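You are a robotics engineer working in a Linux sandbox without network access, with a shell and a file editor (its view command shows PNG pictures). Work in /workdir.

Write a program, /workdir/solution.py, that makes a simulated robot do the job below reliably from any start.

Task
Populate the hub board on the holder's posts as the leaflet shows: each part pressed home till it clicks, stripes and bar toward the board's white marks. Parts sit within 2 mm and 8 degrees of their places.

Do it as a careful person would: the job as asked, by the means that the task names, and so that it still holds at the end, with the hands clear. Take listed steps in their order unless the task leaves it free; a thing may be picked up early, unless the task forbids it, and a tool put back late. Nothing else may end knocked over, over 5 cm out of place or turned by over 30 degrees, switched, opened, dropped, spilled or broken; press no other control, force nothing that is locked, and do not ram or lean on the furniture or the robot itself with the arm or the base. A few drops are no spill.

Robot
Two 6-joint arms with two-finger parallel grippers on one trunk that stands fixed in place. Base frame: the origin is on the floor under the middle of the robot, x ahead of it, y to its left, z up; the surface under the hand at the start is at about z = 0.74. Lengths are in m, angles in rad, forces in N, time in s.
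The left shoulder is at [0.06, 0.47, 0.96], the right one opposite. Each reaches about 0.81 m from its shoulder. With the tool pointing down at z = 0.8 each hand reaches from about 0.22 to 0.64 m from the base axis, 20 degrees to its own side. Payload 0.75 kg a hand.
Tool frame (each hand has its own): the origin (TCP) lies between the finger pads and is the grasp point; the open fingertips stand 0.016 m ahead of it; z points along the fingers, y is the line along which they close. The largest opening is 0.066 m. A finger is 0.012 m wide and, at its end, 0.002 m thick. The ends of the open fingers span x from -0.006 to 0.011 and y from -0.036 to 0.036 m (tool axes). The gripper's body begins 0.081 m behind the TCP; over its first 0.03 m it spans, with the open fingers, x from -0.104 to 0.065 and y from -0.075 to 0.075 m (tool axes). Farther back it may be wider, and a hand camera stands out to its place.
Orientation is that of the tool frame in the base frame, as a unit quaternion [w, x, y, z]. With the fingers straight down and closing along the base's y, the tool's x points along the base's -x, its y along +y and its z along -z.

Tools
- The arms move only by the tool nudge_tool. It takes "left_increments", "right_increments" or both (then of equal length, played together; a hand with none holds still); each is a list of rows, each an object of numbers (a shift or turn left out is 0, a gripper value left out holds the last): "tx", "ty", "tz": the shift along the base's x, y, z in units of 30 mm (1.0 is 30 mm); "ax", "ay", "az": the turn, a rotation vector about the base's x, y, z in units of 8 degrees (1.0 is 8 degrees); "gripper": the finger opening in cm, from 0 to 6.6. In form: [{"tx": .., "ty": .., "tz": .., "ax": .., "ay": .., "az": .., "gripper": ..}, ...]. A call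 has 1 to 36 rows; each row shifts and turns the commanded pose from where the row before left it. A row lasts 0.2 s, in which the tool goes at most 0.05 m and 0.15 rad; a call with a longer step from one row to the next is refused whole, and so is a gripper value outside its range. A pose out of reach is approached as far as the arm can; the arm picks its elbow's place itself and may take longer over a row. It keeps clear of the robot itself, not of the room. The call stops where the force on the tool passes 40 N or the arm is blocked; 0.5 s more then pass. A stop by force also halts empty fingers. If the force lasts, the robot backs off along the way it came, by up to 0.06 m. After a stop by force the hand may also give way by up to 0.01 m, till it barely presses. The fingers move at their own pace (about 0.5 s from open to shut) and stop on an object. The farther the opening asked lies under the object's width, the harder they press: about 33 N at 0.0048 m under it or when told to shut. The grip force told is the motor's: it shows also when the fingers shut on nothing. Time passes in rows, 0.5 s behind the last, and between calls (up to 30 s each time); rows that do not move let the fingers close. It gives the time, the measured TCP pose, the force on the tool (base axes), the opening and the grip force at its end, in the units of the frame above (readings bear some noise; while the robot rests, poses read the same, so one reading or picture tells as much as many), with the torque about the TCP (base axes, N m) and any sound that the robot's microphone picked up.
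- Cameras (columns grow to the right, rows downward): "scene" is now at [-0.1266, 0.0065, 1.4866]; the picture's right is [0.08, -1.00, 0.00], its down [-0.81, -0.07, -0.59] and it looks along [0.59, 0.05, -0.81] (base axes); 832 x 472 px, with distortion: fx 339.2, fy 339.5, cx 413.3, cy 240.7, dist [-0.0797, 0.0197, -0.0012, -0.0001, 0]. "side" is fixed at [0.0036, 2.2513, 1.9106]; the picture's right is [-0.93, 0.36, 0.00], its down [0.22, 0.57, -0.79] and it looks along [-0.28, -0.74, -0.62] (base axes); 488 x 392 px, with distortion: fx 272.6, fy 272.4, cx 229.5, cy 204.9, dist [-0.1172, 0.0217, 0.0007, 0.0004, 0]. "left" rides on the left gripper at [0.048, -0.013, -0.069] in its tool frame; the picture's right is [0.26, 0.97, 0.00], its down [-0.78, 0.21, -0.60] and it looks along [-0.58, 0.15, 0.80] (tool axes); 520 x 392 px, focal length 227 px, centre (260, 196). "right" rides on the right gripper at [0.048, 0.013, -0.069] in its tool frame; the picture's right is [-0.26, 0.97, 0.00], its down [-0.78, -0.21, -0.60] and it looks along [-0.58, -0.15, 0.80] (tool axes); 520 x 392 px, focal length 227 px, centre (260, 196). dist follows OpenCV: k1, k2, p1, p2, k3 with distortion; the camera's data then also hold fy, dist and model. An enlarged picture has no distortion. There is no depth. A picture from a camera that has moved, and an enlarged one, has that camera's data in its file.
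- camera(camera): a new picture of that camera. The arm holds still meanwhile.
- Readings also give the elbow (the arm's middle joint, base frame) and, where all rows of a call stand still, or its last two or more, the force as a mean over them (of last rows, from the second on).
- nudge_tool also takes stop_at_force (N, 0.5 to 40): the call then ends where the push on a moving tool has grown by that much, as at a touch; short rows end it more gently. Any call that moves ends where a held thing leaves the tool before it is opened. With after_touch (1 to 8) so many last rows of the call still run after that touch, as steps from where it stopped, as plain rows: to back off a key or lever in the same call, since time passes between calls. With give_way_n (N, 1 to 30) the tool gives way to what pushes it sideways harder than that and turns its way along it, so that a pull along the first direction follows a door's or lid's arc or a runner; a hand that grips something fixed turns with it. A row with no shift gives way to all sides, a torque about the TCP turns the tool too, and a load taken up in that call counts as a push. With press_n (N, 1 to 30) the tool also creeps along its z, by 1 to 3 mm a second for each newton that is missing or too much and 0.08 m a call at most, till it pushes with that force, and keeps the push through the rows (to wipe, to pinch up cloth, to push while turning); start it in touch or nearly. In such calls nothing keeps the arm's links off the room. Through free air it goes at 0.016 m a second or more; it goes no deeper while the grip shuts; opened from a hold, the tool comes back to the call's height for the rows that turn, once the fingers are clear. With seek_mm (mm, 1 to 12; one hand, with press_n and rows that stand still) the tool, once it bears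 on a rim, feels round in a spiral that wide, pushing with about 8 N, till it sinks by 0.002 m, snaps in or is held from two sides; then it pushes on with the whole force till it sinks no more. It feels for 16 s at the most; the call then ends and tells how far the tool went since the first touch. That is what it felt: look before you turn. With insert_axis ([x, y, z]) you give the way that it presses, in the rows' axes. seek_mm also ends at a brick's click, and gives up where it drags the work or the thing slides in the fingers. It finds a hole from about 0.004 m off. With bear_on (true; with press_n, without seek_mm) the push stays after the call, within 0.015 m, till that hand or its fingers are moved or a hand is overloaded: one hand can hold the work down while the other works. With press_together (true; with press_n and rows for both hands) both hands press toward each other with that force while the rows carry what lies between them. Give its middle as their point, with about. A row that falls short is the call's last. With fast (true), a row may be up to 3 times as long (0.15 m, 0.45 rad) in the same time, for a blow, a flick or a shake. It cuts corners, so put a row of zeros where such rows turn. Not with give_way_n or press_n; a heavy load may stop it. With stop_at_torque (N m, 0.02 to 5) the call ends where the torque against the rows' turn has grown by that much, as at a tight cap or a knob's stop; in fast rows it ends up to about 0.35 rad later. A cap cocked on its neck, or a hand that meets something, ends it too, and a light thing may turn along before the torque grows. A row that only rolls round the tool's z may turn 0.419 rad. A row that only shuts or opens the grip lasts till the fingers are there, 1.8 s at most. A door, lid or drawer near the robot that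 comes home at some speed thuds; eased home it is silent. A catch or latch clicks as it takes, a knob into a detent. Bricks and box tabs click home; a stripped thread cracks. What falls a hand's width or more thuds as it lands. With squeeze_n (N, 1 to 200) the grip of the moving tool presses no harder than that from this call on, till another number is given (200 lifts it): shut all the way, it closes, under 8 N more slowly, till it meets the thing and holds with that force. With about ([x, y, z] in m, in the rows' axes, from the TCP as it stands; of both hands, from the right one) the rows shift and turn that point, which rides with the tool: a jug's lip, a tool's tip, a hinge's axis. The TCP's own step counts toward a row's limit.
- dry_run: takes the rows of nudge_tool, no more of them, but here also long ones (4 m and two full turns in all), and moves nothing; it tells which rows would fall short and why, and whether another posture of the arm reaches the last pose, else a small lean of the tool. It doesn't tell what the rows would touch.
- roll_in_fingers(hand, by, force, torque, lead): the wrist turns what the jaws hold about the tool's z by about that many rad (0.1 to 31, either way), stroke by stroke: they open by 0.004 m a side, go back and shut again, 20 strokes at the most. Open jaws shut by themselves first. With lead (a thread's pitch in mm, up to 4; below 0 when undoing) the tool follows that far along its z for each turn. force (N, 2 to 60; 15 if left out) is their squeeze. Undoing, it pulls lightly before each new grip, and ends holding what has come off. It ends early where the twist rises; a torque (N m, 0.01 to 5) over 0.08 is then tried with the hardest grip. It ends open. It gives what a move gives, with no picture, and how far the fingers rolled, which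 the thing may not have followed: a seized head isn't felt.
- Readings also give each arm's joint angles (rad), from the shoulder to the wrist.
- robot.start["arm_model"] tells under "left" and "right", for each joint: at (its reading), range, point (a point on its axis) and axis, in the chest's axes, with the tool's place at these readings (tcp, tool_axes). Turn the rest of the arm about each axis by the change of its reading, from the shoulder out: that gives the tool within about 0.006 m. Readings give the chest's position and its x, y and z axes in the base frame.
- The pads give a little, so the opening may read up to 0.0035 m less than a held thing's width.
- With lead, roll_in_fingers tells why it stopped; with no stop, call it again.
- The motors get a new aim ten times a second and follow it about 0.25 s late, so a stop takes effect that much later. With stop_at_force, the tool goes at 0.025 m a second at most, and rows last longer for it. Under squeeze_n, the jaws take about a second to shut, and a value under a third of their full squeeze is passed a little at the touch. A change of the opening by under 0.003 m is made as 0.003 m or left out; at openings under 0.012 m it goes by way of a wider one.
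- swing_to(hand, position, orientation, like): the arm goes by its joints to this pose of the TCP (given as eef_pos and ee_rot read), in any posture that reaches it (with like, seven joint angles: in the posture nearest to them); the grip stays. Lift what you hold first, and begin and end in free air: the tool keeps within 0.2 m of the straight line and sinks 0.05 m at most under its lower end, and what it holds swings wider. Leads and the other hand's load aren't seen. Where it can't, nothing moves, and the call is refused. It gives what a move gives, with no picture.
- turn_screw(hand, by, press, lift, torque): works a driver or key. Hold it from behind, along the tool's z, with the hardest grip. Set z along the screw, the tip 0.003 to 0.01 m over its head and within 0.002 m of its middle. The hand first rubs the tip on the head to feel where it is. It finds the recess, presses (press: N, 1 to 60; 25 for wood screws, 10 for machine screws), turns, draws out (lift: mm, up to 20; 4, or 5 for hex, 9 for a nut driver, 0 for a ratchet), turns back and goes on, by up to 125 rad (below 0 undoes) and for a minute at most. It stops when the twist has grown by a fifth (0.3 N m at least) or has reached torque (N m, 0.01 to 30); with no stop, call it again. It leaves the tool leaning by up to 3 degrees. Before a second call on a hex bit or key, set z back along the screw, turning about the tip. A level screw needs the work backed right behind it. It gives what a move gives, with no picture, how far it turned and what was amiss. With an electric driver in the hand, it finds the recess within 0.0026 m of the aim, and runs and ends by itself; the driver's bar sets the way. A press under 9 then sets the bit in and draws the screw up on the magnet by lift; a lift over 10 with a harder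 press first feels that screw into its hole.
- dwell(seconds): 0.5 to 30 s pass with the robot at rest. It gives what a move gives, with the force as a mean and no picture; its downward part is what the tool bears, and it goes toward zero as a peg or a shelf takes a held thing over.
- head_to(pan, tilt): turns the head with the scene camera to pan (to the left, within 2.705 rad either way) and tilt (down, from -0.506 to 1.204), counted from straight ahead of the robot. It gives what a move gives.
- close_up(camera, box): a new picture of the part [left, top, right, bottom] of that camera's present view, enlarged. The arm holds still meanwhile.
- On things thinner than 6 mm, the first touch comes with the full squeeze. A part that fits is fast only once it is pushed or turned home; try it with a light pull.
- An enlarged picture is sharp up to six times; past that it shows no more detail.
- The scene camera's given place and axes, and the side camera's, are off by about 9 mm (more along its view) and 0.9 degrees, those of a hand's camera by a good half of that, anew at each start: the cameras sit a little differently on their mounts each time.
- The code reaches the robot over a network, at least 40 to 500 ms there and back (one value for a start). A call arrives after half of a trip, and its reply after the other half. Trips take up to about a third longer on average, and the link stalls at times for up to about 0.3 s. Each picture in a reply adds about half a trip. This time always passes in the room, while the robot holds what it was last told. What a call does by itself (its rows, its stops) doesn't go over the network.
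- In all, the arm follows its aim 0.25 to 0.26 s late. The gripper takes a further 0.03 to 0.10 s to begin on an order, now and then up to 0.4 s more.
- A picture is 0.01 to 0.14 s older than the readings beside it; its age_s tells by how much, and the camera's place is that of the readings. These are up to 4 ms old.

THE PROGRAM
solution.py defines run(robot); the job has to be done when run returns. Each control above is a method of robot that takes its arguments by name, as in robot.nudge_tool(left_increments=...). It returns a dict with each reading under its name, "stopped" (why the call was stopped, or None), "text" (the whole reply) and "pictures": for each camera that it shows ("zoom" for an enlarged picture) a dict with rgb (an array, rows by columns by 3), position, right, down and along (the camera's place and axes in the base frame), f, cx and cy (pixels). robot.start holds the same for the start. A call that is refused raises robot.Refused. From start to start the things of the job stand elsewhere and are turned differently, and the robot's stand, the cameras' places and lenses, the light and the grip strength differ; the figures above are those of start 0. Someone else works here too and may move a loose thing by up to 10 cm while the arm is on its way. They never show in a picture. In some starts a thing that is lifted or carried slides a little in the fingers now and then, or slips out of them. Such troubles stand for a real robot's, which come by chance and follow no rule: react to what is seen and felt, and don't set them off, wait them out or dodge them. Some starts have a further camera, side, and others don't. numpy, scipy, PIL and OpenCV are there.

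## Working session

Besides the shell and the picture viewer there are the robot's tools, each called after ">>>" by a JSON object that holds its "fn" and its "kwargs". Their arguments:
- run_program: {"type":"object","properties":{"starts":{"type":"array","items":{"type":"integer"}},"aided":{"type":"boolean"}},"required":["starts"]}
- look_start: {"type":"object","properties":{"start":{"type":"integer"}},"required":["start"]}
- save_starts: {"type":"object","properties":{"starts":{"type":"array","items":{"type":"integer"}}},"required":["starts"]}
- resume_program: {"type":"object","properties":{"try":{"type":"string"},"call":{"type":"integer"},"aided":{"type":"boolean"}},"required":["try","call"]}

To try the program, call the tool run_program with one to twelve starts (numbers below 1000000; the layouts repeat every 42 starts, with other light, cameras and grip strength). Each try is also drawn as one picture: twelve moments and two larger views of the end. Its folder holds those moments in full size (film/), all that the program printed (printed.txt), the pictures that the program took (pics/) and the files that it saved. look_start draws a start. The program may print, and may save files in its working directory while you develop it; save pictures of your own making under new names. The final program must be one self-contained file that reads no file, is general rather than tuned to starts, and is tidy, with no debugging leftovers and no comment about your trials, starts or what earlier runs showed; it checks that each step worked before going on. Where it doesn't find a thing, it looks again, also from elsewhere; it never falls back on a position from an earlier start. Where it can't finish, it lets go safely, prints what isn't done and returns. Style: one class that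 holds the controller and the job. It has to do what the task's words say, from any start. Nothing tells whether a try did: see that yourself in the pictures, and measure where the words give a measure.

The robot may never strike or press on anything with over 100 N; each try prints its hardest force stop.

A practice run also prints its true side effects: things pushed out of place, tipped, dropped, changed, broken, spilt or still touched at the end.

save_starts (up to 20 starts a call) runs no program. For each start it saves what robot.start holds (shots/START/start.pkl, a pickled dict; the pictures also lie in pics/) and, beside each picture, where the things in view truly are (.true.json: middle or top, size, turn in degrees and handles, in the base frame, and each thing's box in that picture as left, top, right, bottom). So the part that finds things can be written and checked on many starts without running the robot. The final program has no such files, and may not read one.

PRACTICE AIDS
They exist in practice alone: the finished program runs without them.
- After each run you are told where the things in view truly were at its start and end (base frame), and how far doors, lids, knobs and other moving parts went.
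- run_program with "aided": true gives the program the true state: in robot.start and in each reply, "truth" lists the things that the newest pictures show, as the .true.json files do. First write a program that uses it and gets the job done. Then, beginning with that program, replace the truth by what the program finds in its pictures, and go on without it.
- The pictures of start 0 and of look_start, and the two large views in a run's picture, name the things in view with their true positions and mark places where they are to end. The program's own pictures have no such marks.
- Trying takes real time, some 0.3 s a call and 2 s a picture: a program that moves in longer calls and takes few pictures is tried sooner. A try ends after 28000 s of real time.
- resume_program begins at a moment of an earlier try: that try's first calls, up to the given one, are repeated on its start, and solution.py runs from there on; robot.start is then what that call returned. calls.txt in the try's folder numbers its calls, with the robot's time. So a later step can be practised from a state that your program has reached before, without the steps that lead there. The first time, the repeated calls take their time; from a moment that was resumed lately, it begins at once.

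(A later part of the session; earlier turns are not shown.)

View /workdir/tmp/m.png

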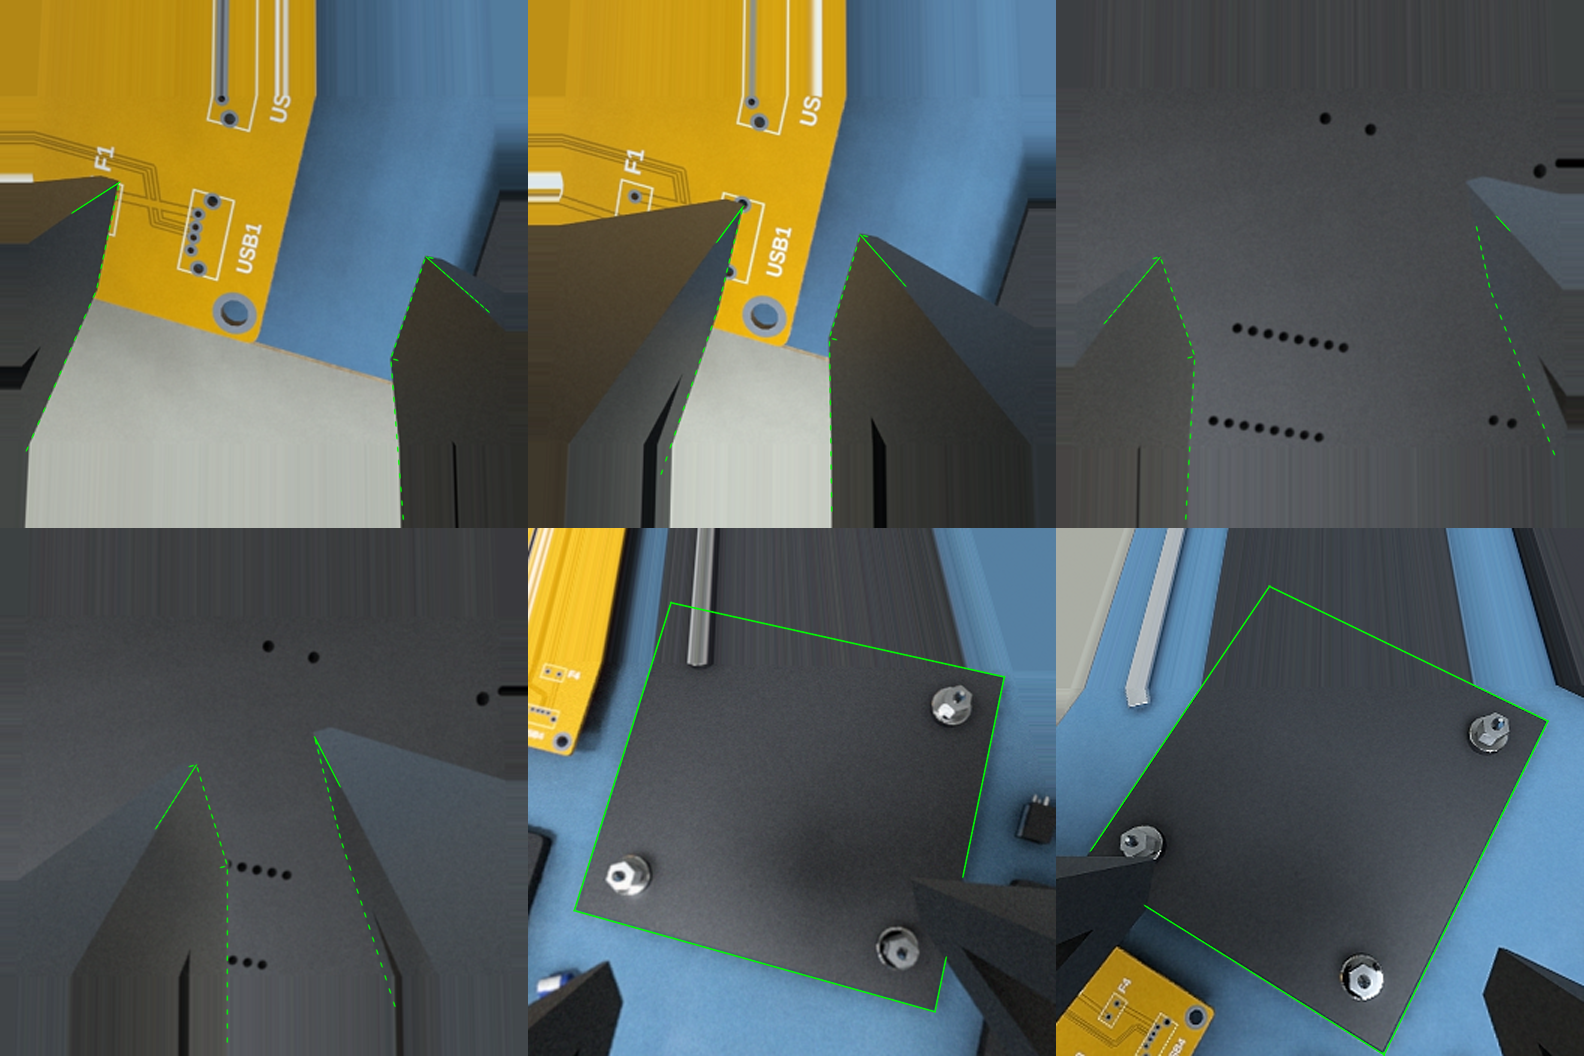

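```bash
cd /workdir && cat build.sh && wc -l src/* && cat src/a_geom.py
```

```text
#!/bin/sh
cd /workdir; cat src/*.py > dev/main.py
  282 src/a_geom.py
  249 src/b_kit.py
  318 src/c_vision.py
  166 src/d_plan.py
  409 src/e_job.py
 1424 total
"""Populate the hub board on the holder's posts, in the leaflet's order.

Each arm first calibrates itself on the hole patterns of the board and the foams. Parts are found
and measured by fitting edge models to enlarged pictures. A part is picked up as it lies, passed
from hand to hand until the hold suits its seat, felt into its holes while the free hand's camera
watches, and pressed till it snaps.

Lengths are in mm, angles in rad and forces in N. Poses are 4 x 4 matrices; most helpers take
stacks of them. A part's frame has its origin under its body, z up and x along its pins.
"""
from collections import Counter
from functools import lru_cache
from itertools import product
from types import SimpleNamespace as Record

import cv2
import numpy as np
from scipy import sparse
from scipy.ndimage import map_coordinates, median_filter
from scipy.optimize import least_squares
from scipy.spatial import cKDTree
from scipy.spatial.transform import Rotation

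# ---------------------------------------------------------------- poses

EX, EY, EZ = np.eye(3)
ORIGIN = np.zeros(3)


def norm(v):
    return np.linalg.norm(v, axis=-1)


def unit(v):
    return np.asarray(v) / (norm(v)[..., None] + 1e-9)


def pose(rotation=np.eye(3), place=ORIGIN):
    out = np.zeros(np.broadcast_shapes(np.shape(rotation)[:-2], np.shape(place)[:-1]) + (4, 4))
    out[..., :3, :3], out[..., :3, 3], out[..., 3, 3] = rotation, place, 1
    return out


def shift(place):
    return pose(place=place)


def turn(vector):
    """Rotation by a rotation vector."""
    return spin(unit(vector), norm(vector))


def spin(axis, angle):
    K, angle = np.cross(np.eye(3), np.asarray(axis)[..., None, :]), np.asarray(angle)[..., None, None]
    return pose(np.eye(3) + np.sin(angle) * K + (1 - np.cos(angle)) * (K @ K))


def twist(T):
    """Rotation vector of a pose."""
    return Rotation.from_matrix(T[..., :3, :3].reshape(-1, 3, 3)).as_rotvec().reshape(T.shape[:-2] + (3,))


def inverse(T):
    R = np.swapaxes(T[..., :3, :3], -1, -2)
    return pose(R, -(R @ T[..., :3, 3:])[..., 0])


def apply(T, points):
    """A point, or a list of points, under each of the poses."""
    points = np.asarray(points)
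    if points.ndim == 1:
        return T[..., :3, :3] @ points + T[..., :3, 3]
    return points @ np.swapaxes(T[..., :3, :3], -1, -2) + T[..., None, :3, 3]


def about(rotation, point):
    return shift(point) @ rotation @ shift(-np.asarray(point))


def frame(z, x, place=ORIGIN):
    """The pose with this z axis whose x axis is nearest to x."""
    z = unit(z)
    y = unit(np.cross(z, x))
    return pose(np.stack(np.broadcast_arrays(np.cross(y, z), y, z), -1), place)


def heading(T):
    return np.arctan2(T[..., 1, 0], T[..., 0, 0])


def direction(azimuth, elevation=0.):
    c = np.cos(elevation)
    return np.stack(np.broadcast_arrays(c * np.cos(azimuth), c * np.sin(azimuth), np.sin(elevation)), -1)


def grid(*axes):
    """All combinations of the axes' values, one array for each axis."""
    return [a.ravel() for a in np.meshgrid(*axes, indexing='ij')]


# ---------------------------------------------------------------- the arms

HANDS = ('left', 'right')
OTHER = {'left': 'right', 'right': 'left'}
SIDE = {'left': 1, 'right': -1}
SHOULDER = {h: np.array([60., 470. * SIDE[h], 960.]) for h in HANDS}
SENSE = {'left': np.array([-1., 1, 1, -1, 1, -1]), 'right': np.ones(6)}
UPPER_ARM, FOREARM, WRIST_TO_TCP, ELBOW_OFFSET = 305.8, 300., 199.7, .1961
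JOINT_LOW = np.array([-3., -1.75, .5, -2.95, .2, -2.95])
JOINT_HIGH = np.array([3., 1.17, 2.9, 2.95, 2.05, 2.95])
SLACK_LOW = -np.array([3, 19, 6, 3.5, 3.5, 3.5]) * 1e-3     # how far a joint trails its aim
SLACK_HIGH = np.array([3, 13, 6, 3.5, 3.5, 3.5]) * 1e-3
PLATFORM = (216., 868.)                                     # its front and its top, with the robot's margin
STIFFNESS = np.array([170., 240, 330, 70, 170, 30]) * 1e3
CAMERA = {h: frame([-.5772, .1532 * s, .8021], [.2566 * s, .9665, 0], [47.8, -12.9 * s, -69.2])
          for h, s in SIDE.items()}
FOCAL, PICTURE = 227.4, np.array([520., 392.])


def chain(hand, q):
    """Nominal pose of the tool, and the axes and origins of the joints."""
    q = q * SENSE[hand]
    base = spin(EZ, q[..., 0])
    fore = base @ spin(EY, q[..., 1] + q[..., 2])
    roll = fore @ spin(EZ, q[..., 3])
    tool = roll @ spin(EY, q[..., 4]) @ spin(EZ, q[..., 5])
    elbow = SHOULDER[hand] + UPPER_ARM * (base @ spin(EY, q[..., 1] + ELBOW_OFFSET))[..., :3, 2]
    wrist = elbow + FOREARM * fore[..., :3, 2]
    tool[..., :3, 3] = wrist + WRIST_TO_TCP * tool[..., :3, 2]
    axes = [T[..., :3, i] for T, i in zip((base, base, base, fore, roll, tool), (2, 1, 1, 2, 1, 2))]
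    origins = np.broadcast_arrays(SHOULDER[hand], SHOULDER[hand], elbow, wrist, wrist, wrist)
    return tool, np.stack(axes, -2) * SENSE[hand][:, None], np.stack(origins, -2)


def forward(hand, q):
    return chain(hand, q)[0]


def jacobian(hand, q, point=ORIGIN):
    tool, axes, origins = chain(hand, q)
    return np.hstack([np.cross(axes, apply(tool, point) - origins), axes]).T


def backward(hand, T):
    """Nominal joint angles for a pose of the tool; the arm is stretched where that is too far."""
    w = apply(T, -WRIST_TO_TCP * EZ) - SHOULDER[hand]
    d = norm(w)
    pan, dip = np.arctan2(w[..., 1], w[..., 0]), np.arctan2(norm(w[..., :2]), w[..., 2])
    upper, fore = (np.arccos(np.clip((a * a + d * d - b * b) / (2 * a * d), -1, 1))
                   for a, b in ((UPPER_ARM, FOREARM), (FOREARM, UPPER_ARM)))
    M = inverse(spin(EZ, pan) @ spin(EY, dip + fore)) @ T
    return SENSE[hand] * np.stack([
        pan, dip - upper - ELBOW_OFFSET, fore + upper + ELBOW_OFFSET, np.arctan2(M[..., 1, 2], M[..., 0, 2]),
        np.arccos(np.clip(M[..., 2, 2], -1, 1)), np.arctan2(M[..., 2, 1], -M[..., 2, 0])], -1)


def sharpen(hand, q, q_doubt, T, turn_doubt):
    """Roughly known joint angles, improved by a reading of the tool's nominal pose."""
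    seen, weight = forward(hand, q), np.repeat([20, 1 / turn_doubt], 3)
    error = np.r_[T[:3, 3] - seen[:3, 3], twist(T @ inverse(seen))]
    A = jacobian(hand, q) * weight[:, None]
    return q + np.linalg.solve(A.T @ A + np.eye(6) / q_doubt ** 2, A.T @ (error * weight))


def eased(hand, path, pace):
    """Steps of at most pace mm along a path of joint angles, starting and ending gently."""
    T = forward(hand, path)
    rows = np.max([norm(np.diff(T[:, :3, 3], axis=0)) / pace, norm(twist(T[1:] @ inverse(T[:-1]))) / .12,
                   np.abs(np.diff(path, axis=0)).max(1) / .22], 0)
    rows = np.r_[0, np.cumsum(rows + 1e-9)]
    count = int(rows[-1] + 2 * min(rows[-1], 1)) + 1
    speed = np.minimum(np.minimum(np.arange(count), np.arange(count)[::-1]) * .4 + .25, 1)
    return np.stack([np.interp(np.cumsum(speed) / speed.sum() * rows[-1], rows, joint) for joint in path.T], -1)


def corrections(hand, x):
    """Joint offsets, true stand of the arm and true camera mount from 18 calibration values."""
    stand = shift(x[..., 15:18]) @ about(turn(x[..., 12:15]), SHOULDER[hand])
    mount = shift(x[..., 9:12]) @ about(turn(x[..., 6:9]), CAMERA[hand][:3, 3]) @ CAMERA[hand]
    return x[..., :6], stand, mount


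def camera_pose(hand, q, x):
    offsets, stand, mount = corrections(hand, x)
    return stand @ forward(hand, q + offsets) @ mount


CALIBRATION_SPREAD = np.r_[[.015] * 3, [.06] * 3, [.008] * 3, [6.] * 3, [.008] * 3, [7.] * 3]

# ---------------------------------------------------------------- the gripper's shape, in the tool's frame

TIP_LOW, TIP_HIGH, TIP_END, TIP_THICK = -.8, 9.2, 16.1, 1.75
FLARE_LOW, FLARE_HIGH, FLARE_INNER, FLARE_OUTER = .41, .21, .105, .40
TIP = np.array([(TIP_LOW + TIP_HIGH) / 2, 0, TIP_END])
BODY = ((-27, 29, -75, 75, -101, -71), (-104, -56, -22, 22, -138, -91), (-113, -27, -22, 22, -126, -91),
        (29, 65, -24, 24, -100, -66), (-45, 45, -36, 36, -215, -101))
BALLS = np.array([(4, 0, 8, 14), (2, 0, -15, 26), (0, 0, -48, 42), (50, 0, -80, 26), (-85, 0, -113, 38),
                  (-45, 0, -110, 30), (0, 0, -135, 48), (0, 0, -195, 48)]
                 + [(0, y, -86, 33) for y in (-58, -20, 20, 58)], float)


def finger_point(side, gap, across, outward, back):
    """A point of a finger: across and outward run from 0 to 1, back counts mm from its end."""
    low, high = TIP_LOW - FLARE_LOW * back, TIP_HIGH + FLARE_HIGH * back + .11 * np.maximum(back - 20, 0)
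    inner, outer = FLARE_INNER * back, TIP_THICK + FLARE_OUTER * back
    y = side * (gap / 2 + inner + outward * (outer - inner))
    return np.stack(np.broadcast_arrays(low + across * (high - low), y, TIP_END - back), -1)


def finger_solids(gap, travel=0.):
    """Both fingers as half-spaces n.p <= c, swept from gap to gap + travel."""
    solids = []
    for side in (-1, 1):
        normals = unit([(0, 0, 1), (-1, 0, FLARE_LOW), (1, 0, FLARE_HIGH + .04), (0, -side, -FLARE_INNER),
                        (0, side, FLARE_OUTER), (0, 0, -1)])
        points = [(0, 0, TIP_END), (TIP_LOW, 0, TIP_END), (TIP_HIGH, 0, TIP_END), (0, side * gap / 2, TIP_END),
                  (0, side * ((gap + travel) / 2 + TIP_THICK), TIP_END), (0, 0, -72)]
        solids.append((normals, (normals * points).sum(1)))
    return solids


BODY_SOLIDS = [(np.kron(np.eye(3), [[-1], [1]]), np.array(box) * np.tile([-1, 1], 3)) for box in BODY]


def placed(T, solids):
    return [(normals @ T[:3, :3].T, offsets + normals @ T[:3, :3].T @ T[:3, 3]) for normals, offsets in solids]


def distance_to(solids, points):
    """A lower bound of each point's distance from the solids, below zero inside."""
    return np.min([(points @ normals.T - offsets).max(-1) for normals, offsets in solids], 0)


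@lru_cache(None)
def finger_skin(gap, travel):
    """Points on the edges of both fingers, swept from gap to gap + travel."""
    ends = [finger_point(side, gap + travel * outward, across, outward, 0.) for side in (-1, 1)
            for across, outward in product(np.linspace(0, 1, 7), np.linspace(0, 1, 4)) if across % 1 * (outward % 1) == 0]
    backs = np.array([1.3, 2.6, 4, 5.5, 7.5, 10, 13, 17, 22, 29, 38, 50])
    return np.vstack(ends + [finger_point(side, gap + travel * outward, across, outward, backs)
                             for side, across, outward in product((-1, 1), (0, 1), (0, 1))])


def body_skin(step):
    points = []
    for box in np.reshape(BODY, (-1, 3, 2)):
        p = np.stack(grid(*[np.linspace(a, b, int((b - a) / step) + 2) for a, b in box]), -1)
        points.append(p[distance_to(BODY_SOLIDS, p) > -1])
    return np.vstack(points)


BODY_SKIN = body_skin(30)
OUTLINE = np.vstack([body_skin(999), finger_point(*grid((-1, 1), [66], (0, 1), [1], [0])), [TIP + 22 * EZ]])


def arm_balls(hand, q):
    """Centres and radii of balls that enclose the hand and the forearm."""
    tool, _, origins = chain(hand, q)
    fore = origins[..., 3:4, :] + np.linspace(.15, 1, 6)[:, None] * (origins[..., 2:3, :] - origins[..., 3:4, :])
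    return np.concatenate([apply(tool, BALLS[:, :3]), fore], -2), np.r_[BALLS[:, 3], [50] * 6]


def gap_between(a, b):
    """The least distance between two sets of balls."""
    return (norm(a[0][..., :, None, :] - b[0][..., None, :, :]) - a[1][:, None] - b[1]).min((-2, -1))


def over_platform(hand, q):
    """How far the arm stays above the space that the robot keeps free over its own platform."""
    centres = arm_balls(hand, q)[0]
    return np.maximum(centres[..., 2] - PLATFORM[1], 4 * (centres[..., 0] - PLATFORM[0])).min(-1)


def strain(hand, q):
    """A cost for postures near the arm's limits; infinite beyond them, or where the arm meets the robot."""
    fold = -85 * np.sin(q[:, 4]) * np.cos(q[:, 5]) - 87 * np.cos(q[:, 4])
    room = np.minimum(q - JOINT_LOW, JOINT_HIGH - q)
    cost = (np.maximum(1 - room / [.1, .1, .65, .2, .3, .2], 0) ** 2 * [1, 1, 8, 1, 1, 1]).sum(1)
    cost[(room < 0).any(1) | (fold > 95)] = np.inf
    live = np.flatnonzero(cost < np.inf)
    cost[live[over_platform(hand, q[live]) < 0]] = np.inf
    return cost
```

```bash
cd /workdir && cat src/b_kit.py
```

```text
# ---------------------------------------------------------------- the kit

TABLE, MAT_TOP, FOAM_TOP, HOLDER_TOP, BOARD_ON_RISERS, BOARD_ON_POSTS = 740., 750., 757.8, 753., 765.6, 768.4
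SAFE_HEIGHT = 800.          # the hand's outline stays above this while it swings
MAT_SIZE, FOAM_SIZE, HOLDER_SIZE, BOARD_SIZE = (440, 300), (112, 116), (150, 140), (120, 110)
BOARD_START, HOLDER_PLACE = (-150, 75), (0, 30)
FOAM_PLACE = {'left foam': (-150, -72), 'right foam': (150, -40)}
FOAM_SEATS = {'left foam': 'fuse usb fuse host fuse small_cap usb small_cap fuse',
              'right foam': 'fuse coil usb jack chip small_cap small_cap usb fuse'}
POSTS = np.array([(u, v, 0.) for u in (-55, 55) for v in (-50, 50)])
HEADER_SIZE, HEADER_OFFSET, CHIP_SEAT = (21.4, 3., 8.5), 7.62, (0, 40)


def pair(x):
    return [(-x, 0), (x, 0)]


# size: the body; pins and fine: places of the long and the short pins; hole: radii of a long pin and its hole;
# outline: what the board prints round the seat; turns: how many ways round the part may sit.
PARTS = {name: Record(**{'round': False, 'fine': [], 'turns': 1, 'colour': None, **data}) for name, data in dict(
    chip=dict(size=(22, 19, 3.95), pins=[(2.54 * (i - 3.5), s * HEADER_OFFSET) for i in range(8) for s in (-1, 1)],
              hole=(.25, .5), outline=(23.8, 20.8), colour='green'),
    crystal=dict(size=(10.3, 4, 13), pins=pair(2.44), hole=(.37, .65), outline=(12.6, 5.9), turns=2),
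    fuse=dict(size=(8.4, 4, 8.55), pins=pair(2.54), hole=(.38, .65), outline=(9.9, 5.8), turns=2, colour='red'),
    small_cap=dict(size=(7.9, 7.9, 12), pins=pair(1.75), hole=(.35, .65), outline=(5.7,), round=True, colour='blue'),
    coil=dict(size=(12, 12, 14), pins=pair(3.75), hole=(.42, .65), outline=(6.75,), round=True, turns=2,
              colour='copper'),
    large_cap=dict(size=(12.3, 12.3, 20.2), pins=pair(2.5), hole=(.4, .65), outline=(7.95,), round=True,
                   colour='black'),
    jack=dict(size=(9.6, 10, 14.1), pins=pair(3.2) + [(0, 3.2)], hole=(.57, .9), outline=(11.5, 11.4),
              colour='black'),
    host=dict(size=(12, 10.8, 15.55), pins=pair(5.4), fine=list(product((-1.25, 1.25), (1.2, 3.4))),
              hole=(.58, .9), outline=(13.4, 12.3)),
    usb=dict(size=(14.25, 6.2, 14.5), pins=pair(6.5), fine=[(x, 2) for x in (-3.5, -1, 1, 3.5)],
             hole=(.55, .9), outline=(15.4, 7.3)),
).items()}
PIN_LENGTH, FINE_LENGTH, CHIP_PIN_LENGTH, CHIP_SPACER = 4.35, 3.5, 5., 2.35

COLUMNS = (-42, -14, 14, 42)
STEPS = [[('chip', *CHIP_SEAT), ('crystal', 0, 16)],
         [('fuse', u, -23) for u in COLUMNS],
         [('small_cap', u, -4) for u in COLUMNS],
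         [('coil', 30, 17), ('large_cap', -30, 17)],
         [('jack', 37, 41), ('host', -37, 41)],
         [('usb', u, -42) for u in COLUMNS]]
SEATS = [seat for step in STEPS for seat in step]


def pin_length(kind):
    return CHIP_PIN_LENGTH if kind == 'chip' else PIN_LENGTH


def seat_pose(seat):
    """Where a part sits when it is home, in the board's frame."""
    kind, u, v = seat
    return shift([u, v, HEADER_SIZE[2] if kind == 'chip' else 0])


def hole_pattern(seats):
    return np.array([(u + x, v + y, 0) for kind, u, v in seats for x, y in PARTS[kind].pins + PARTS[kind].fine])


HOLES = {name: hole_pattern([(kind, 40 * (i % 3 - 1), 42 * (1 - i // 3)) for i, kind in enumerate(kinds.split())])
         for name, kinds in FOAM_SEATS.items()}
HOLES['board on risers'] = HOLES['board'] = hole_pattern(SEATS[1:])

# ---------------------------------------------------------------- edge models
# An edge element is a row: place (3), tangent (3), radius if it is the limb of a rounded shape, weight.


def line(a, b, weight=1., limb=0., step=1.2):
    a, b = np.array(a, float), np.array(b, float)
    n = max(1, round(norm(b - a) / step))
    along = (np.arange(n) + .5) / n
    return np.c_[a + along[:, None] * (b - a), np.tile([*unit(b - a), limb, weight * norm(b - a) / n], (n, 1))]


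def limbs(a, b, radius, weight=1.):
    return np.vstack([line(a, b, weight, side * radius, 1.) for side in (-1, 1)])


def ring(radius, centre, weight=1., arc=(0, 2 * np.pi), step=1.2):
    length = radius * (arc[1] - arc[0])
    n = max(round(length / step), round(1.3 * (arc[1] - arc[0])))
    angle = arc[0] + (np.arange(n) + .5) * (arc[1] - arc[0]) / n
    return np.c_[centre + radius * direction(angle), direction(angle + np.pi / 2),
                 np.tile([0, weight * length / n], (n, 1))]


def rectangle(size, centre, weight=1., step=1.4):
    corners = [centre + np.array([i * size[0], j * size[1], 0]) / 2 for i, j in ((-1, -1), (1, -1), (1, 1), (-1, 1))]
    return np.vstack([line(corners[i - 1], corners[i], weight, step=step) for i in range(4)])


def box(size, foot=ORIGIN, weight=1., bevel=0.):
    corners = np.stack(grid((-1, 1), (-1, 1), (-1, 1)), -1) * (np.array(size) / 2 - bevel) + foot + size[2] / 2 * EZ
    ends = [(corners[i], corners[i | bit]) for i in range(8) for bit in (1, 2, 4) if not i & bit]
    return np.vstack([limbs(a, b, bevel, weight) if bevel else line(a, b, weight, step=1.4) for a, b in ends])


def pin_edges(places, radius, length, weight):
    edges = np.vstack([limbs((x, y, .4 - length), (x, y, -.3), radius, weight) for x, y in places])
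    edges[:, 6] *= np.clip((edges[:, 2] + length) / 2.2 + .25, 0, 1)
    return edges


def block(size, foot=ORIGIN):
    """An upright box as a solid: x, y, bottom, top, half width, half depth (0 for a cylinder)."""
    return foot[0], foot[1], foot[2], foot[2] + size[2], size[0] / 2, size[1] / 2


def edge_model(edges, solids=(), middle=ORIGIN, paint=()):
    return Record(edges=np.vstack(edges).astype(np.float32), solids=solids, middle=np.array(middle, float), paint=paint)


def sleeve(radius, angles, heights):
    """Points on a cylinder, each with its normal."""
    angle, z = grid(angles, heights)
    return np.c_[radius * direction(angle) + np.outer(z, EZ), direction(angle)]


def faces(size, foot=ORIGIN):
    """Points on a box, each with its normal."""
    a, b = grid((-.6, 0, .6), (-.6, 0, .6))
    return np.vstack([np.c_[(side * n + np.outer(a, np.roll(n, 1)) + np.outer(b, np.roll(n, 2)) + EZ) * size / 2 + foot,
                            np.tile(side * n, (len(a), 1))] for n in np.eye(3) for side in (-1, 1)])


@lru_cache(None)
def part_model(kind):
    """Edges, solids and patches of colour (colour, weight, points with normals) of a part."""
    part = PARTS[kind]
    (width, depth, height), radius = part.size, part.size[0] / 2
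    edges = [pin_edges(part.pins, part.hole[0], pin_length(kind), {'chip': .4, 'coil': 2.5}.get(kind, 1.5))]
    solids, paint, circle = [block(part.size)], [], np.arange(12) * np.pi / 6
    if part.fine:
        edges += [pin_edges(part.fine, .31, FINE_LENGTH, 1.5), rectangle(part.size, (height - 8.8) * EZ, .3)]
    if kind == 'chip':
        card, feet = (width, depth, height - CHIP_SPACER), [s * HEADER_OFFSET * EY for s in (-1, 1)]
        edges += [box(card, CHIP_SPACER * EZ)] + [box((20.3, 2.54, CHIP_SPACER), foot, .6) for foot in feet]
        solids = [block(card, CHIP_SPACER * EZ)] + [block((20.3, 2.54, CHIP_SPACER), foot) for foot in feet]
        bar = np.array([(-9.3, y, height, 0, 0, 1) for y in np.linspace(-4, 4, 9)])
        paint = [('green', 8, faces(card, CHIP_SPACER * EZ)), ('white', 25, bar), ('dim', 25, bar * [-1, 1, 1, 1, 1, 1])]
    elif kind == 'crystal':
        x = (width - depth) / 2
        for r, z, weight in ((2., height, 1), (2.35, 0, 1), (2.35, .8, .5)):
            edges += [line((-x, s * r, z), (x, s * r, z), weight) for s in (-1, 1)]
            edges += [ring(r, (s * x, 0, z), weight, (-s * np.pi / 2, (2 - s) * np.pi / 2)) for s in (-1, 1)]
        edges += [limbs((s * x, 0, .8), (s * x, 0, height), 2.) for s in (-1, 1)]
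        solids = [(0, 0, 0, height, x + .2, 2.)] + [(s * x, 0, 0, height, 2., 0) for s in (-1, 1)]
    elif kind == 'coil':
        flanges = ((0, 2.5), (height - 2.5, height))
        edges += [ring(radius, z * EZ) for z in np.ravel(flanges)] + [limbs(a * EZ, b * EZ, radius) for a, b in flanges]
        edges += [limbs(2.5 * EZ, (height - 2.5) * EZ, 5.65, .5)]
        solids = [(0, 0, a, b, radius, 0) for a, b in flanges] + [(0, 0, 0, height, 5.65, 0)]
        paint = [('copper', 20, sleeve(5.65, circle, (4, 6, 8, 10)))]
    elif part.round:
        half, low, high = .6, 2.85 if kind == 'small_cap' else 3.4, height - .52
        edges += [limbs(2.5 * EZ, (height - .3) * EZ, radius), ring(radius - .2, (height - .1) * EZ),
                  ring(radius - .25, .15 * EZ)] + [ring(radius, z * EZ, 1, (-half, half)) for z in (low, high)]
        edges += [line(radius * direction(a) + low * EZ, radius * direction(a) + high * EZ) for a in (-half, half)]
        solids, levels = [(0, 0, .3, height - .2, radius - .2, 0)], np.linspace(low + 1, high - 1, 5)
        paint = [(part.colour, 20, sleeve(radius, circle[2:-1], levels)),
                 ('white', 15, sleeve(radius, (-.35, 0, .35), levels)),
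                 ('dim', 15, sleeve(radius, np.pi + np.array([-.35, 0, .35]), levels))]
    elif kind == 'fuse':
        edges += [box(part.size, bevel=.4)]
        solids = [block((width, depth - .5, height - .5), .25 * EZ), block((width - .5, depth, height - .5), .25 * EZ),
                  block((width - .5, depth - .5, height))]
        paint = [('red', 20, faces(part.size))]
    else:
        edges += [box(part.size)]
        paint = [('black', 15, faces(part.size))] if kind == 'jack' else []
    return edge_model(edges, solids, (height - pin_length(kind)) / 2 * EZ, paint)


@lru_cache(None)
def board_model(filled=()):
    """The board's print and headers, with the parts that fill these seats standing in the way."""
    feet = [np.r_[CHIP_SEAT, 0] + s * HEADER_OFFSET * EY for s in (-1, 1)]
    edges = [box(HEADER_SIZE, foot, .7) for foot in feet] + [ring(4., post, .5) for post in POSTS]
    edges += [rectangle(BOARD_SIZE, ORIGIN, .2, 2.)]
    for kind, u, v in SEATS:
        part, centre = PARTS[kind], np.array([u, v, 0.])
        for size in (np.array(part.outline) + margin * len(part.outline) for margin in (-.2, .2)):
            edges += [rectangle(size, centre, .4) if len(size) == 2 else ring(size[0], centre, .4, step=1.5)]
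        if kind != 'chip':
            for places, r, weight in ((part.pins, part.hole[1], 1), (part.fine, .5, .3)):
                for x, y in places:
                    edges += [ring(r, centre + (x, y, 0), 2), ring(r + .6, centre + (x, y, 0), weight)]
    solids = [block(HEADER_SIZE, foot) for foot in feet]
    for seat in filled:
        x, y, low, high, a, b = block(PARTS[seat[0]].size, seat_pose(seat)[:3, 3] - .3 * EZ)
        solids.append((x, y, low, high, a, 0 if PARTS[seat[0]].round else b))
    return edge_model(edges, solids)


def finger_model(gap):
    edges, corners = [], ((0, 0), (1, 0), (1, 1), (0, 1))
    for side, i in product((-1, 1), range(4)):
        end = finger_point(side, gap, *corners[i], 0.)
        edges += [line(finger_point(side, gap, *corners[i - 1], 0.), end, 1.5, step=.9),
                  line(end, finger_point(side, gap, *corners[i], 16.), .7)]
    return edge_model(edges, middle=TIP)


@lru_cache(None)
def holder_model():
    thickness = HOLDER_TOP - MAT_TOP
    return edge_model([box((*HOLDER_SIZE, thickness), -thickness * EZ)], [block((*HOLDER_SIZE, thickness), -thickness * EZ)])


@lru_cache(None)
def hull_points(kind):
    """Points whose hull is the part."""
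    points = [(x, y, -pin_length(kind)) for x, y in PARTS[kind].pins]
    for x, y, bottom, top, a, b in part_model(kind).solids:
        rim = np.stack(grid((-a, a), (-b, b), [0]), -1) if b else a * direction(np.arange(24) * np.pi / 12)
        points += [*(rim + (x, y, bottom)), *(rim + (x, y, top))]
    return np.array(points)


def middle_of(kind, T):
    return apply(T, part_model(kind).middle)


def resting_faces(kind):
    """The directions, in a part's frame, that can point up while it rests."""
    if kind == 'chip':
        return np.array([EZ, -EZ, EY, -EY, EX, -EX])
    count = 18 if PARTS[kind].round else 4
    return np.vstack([direction(np.arange(count) * 2 * np.pi / count), -EZ, EZ])


@lru_cache(None)
def resting_attitudes(kind):
    up = resting_faces(kind)
    return (spin(EZ, np.arange(45) * 2 * np.pi / 45)[:, None] @ inverse(frame(up, np.roll(up, 1, 1) + .01))).reshape(-1, 4, 4)


def levelling(kind, T):
    """The rotation vectors that would lay a part, at each of these poses, on the nearest face."""
    up, faces = T[..., 2, :3], resting_faces(kind)
    face = faces[np.argmax(up @ faces.T, -1)]
    if PARTS[kind].round:
        face = np.where(face[..., 2:] == 0, unit(up * [1, 1, 0]), face)
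    return np.cross((T[..., :3, :3] @ face[..., None])[..., 0], EZ)
```

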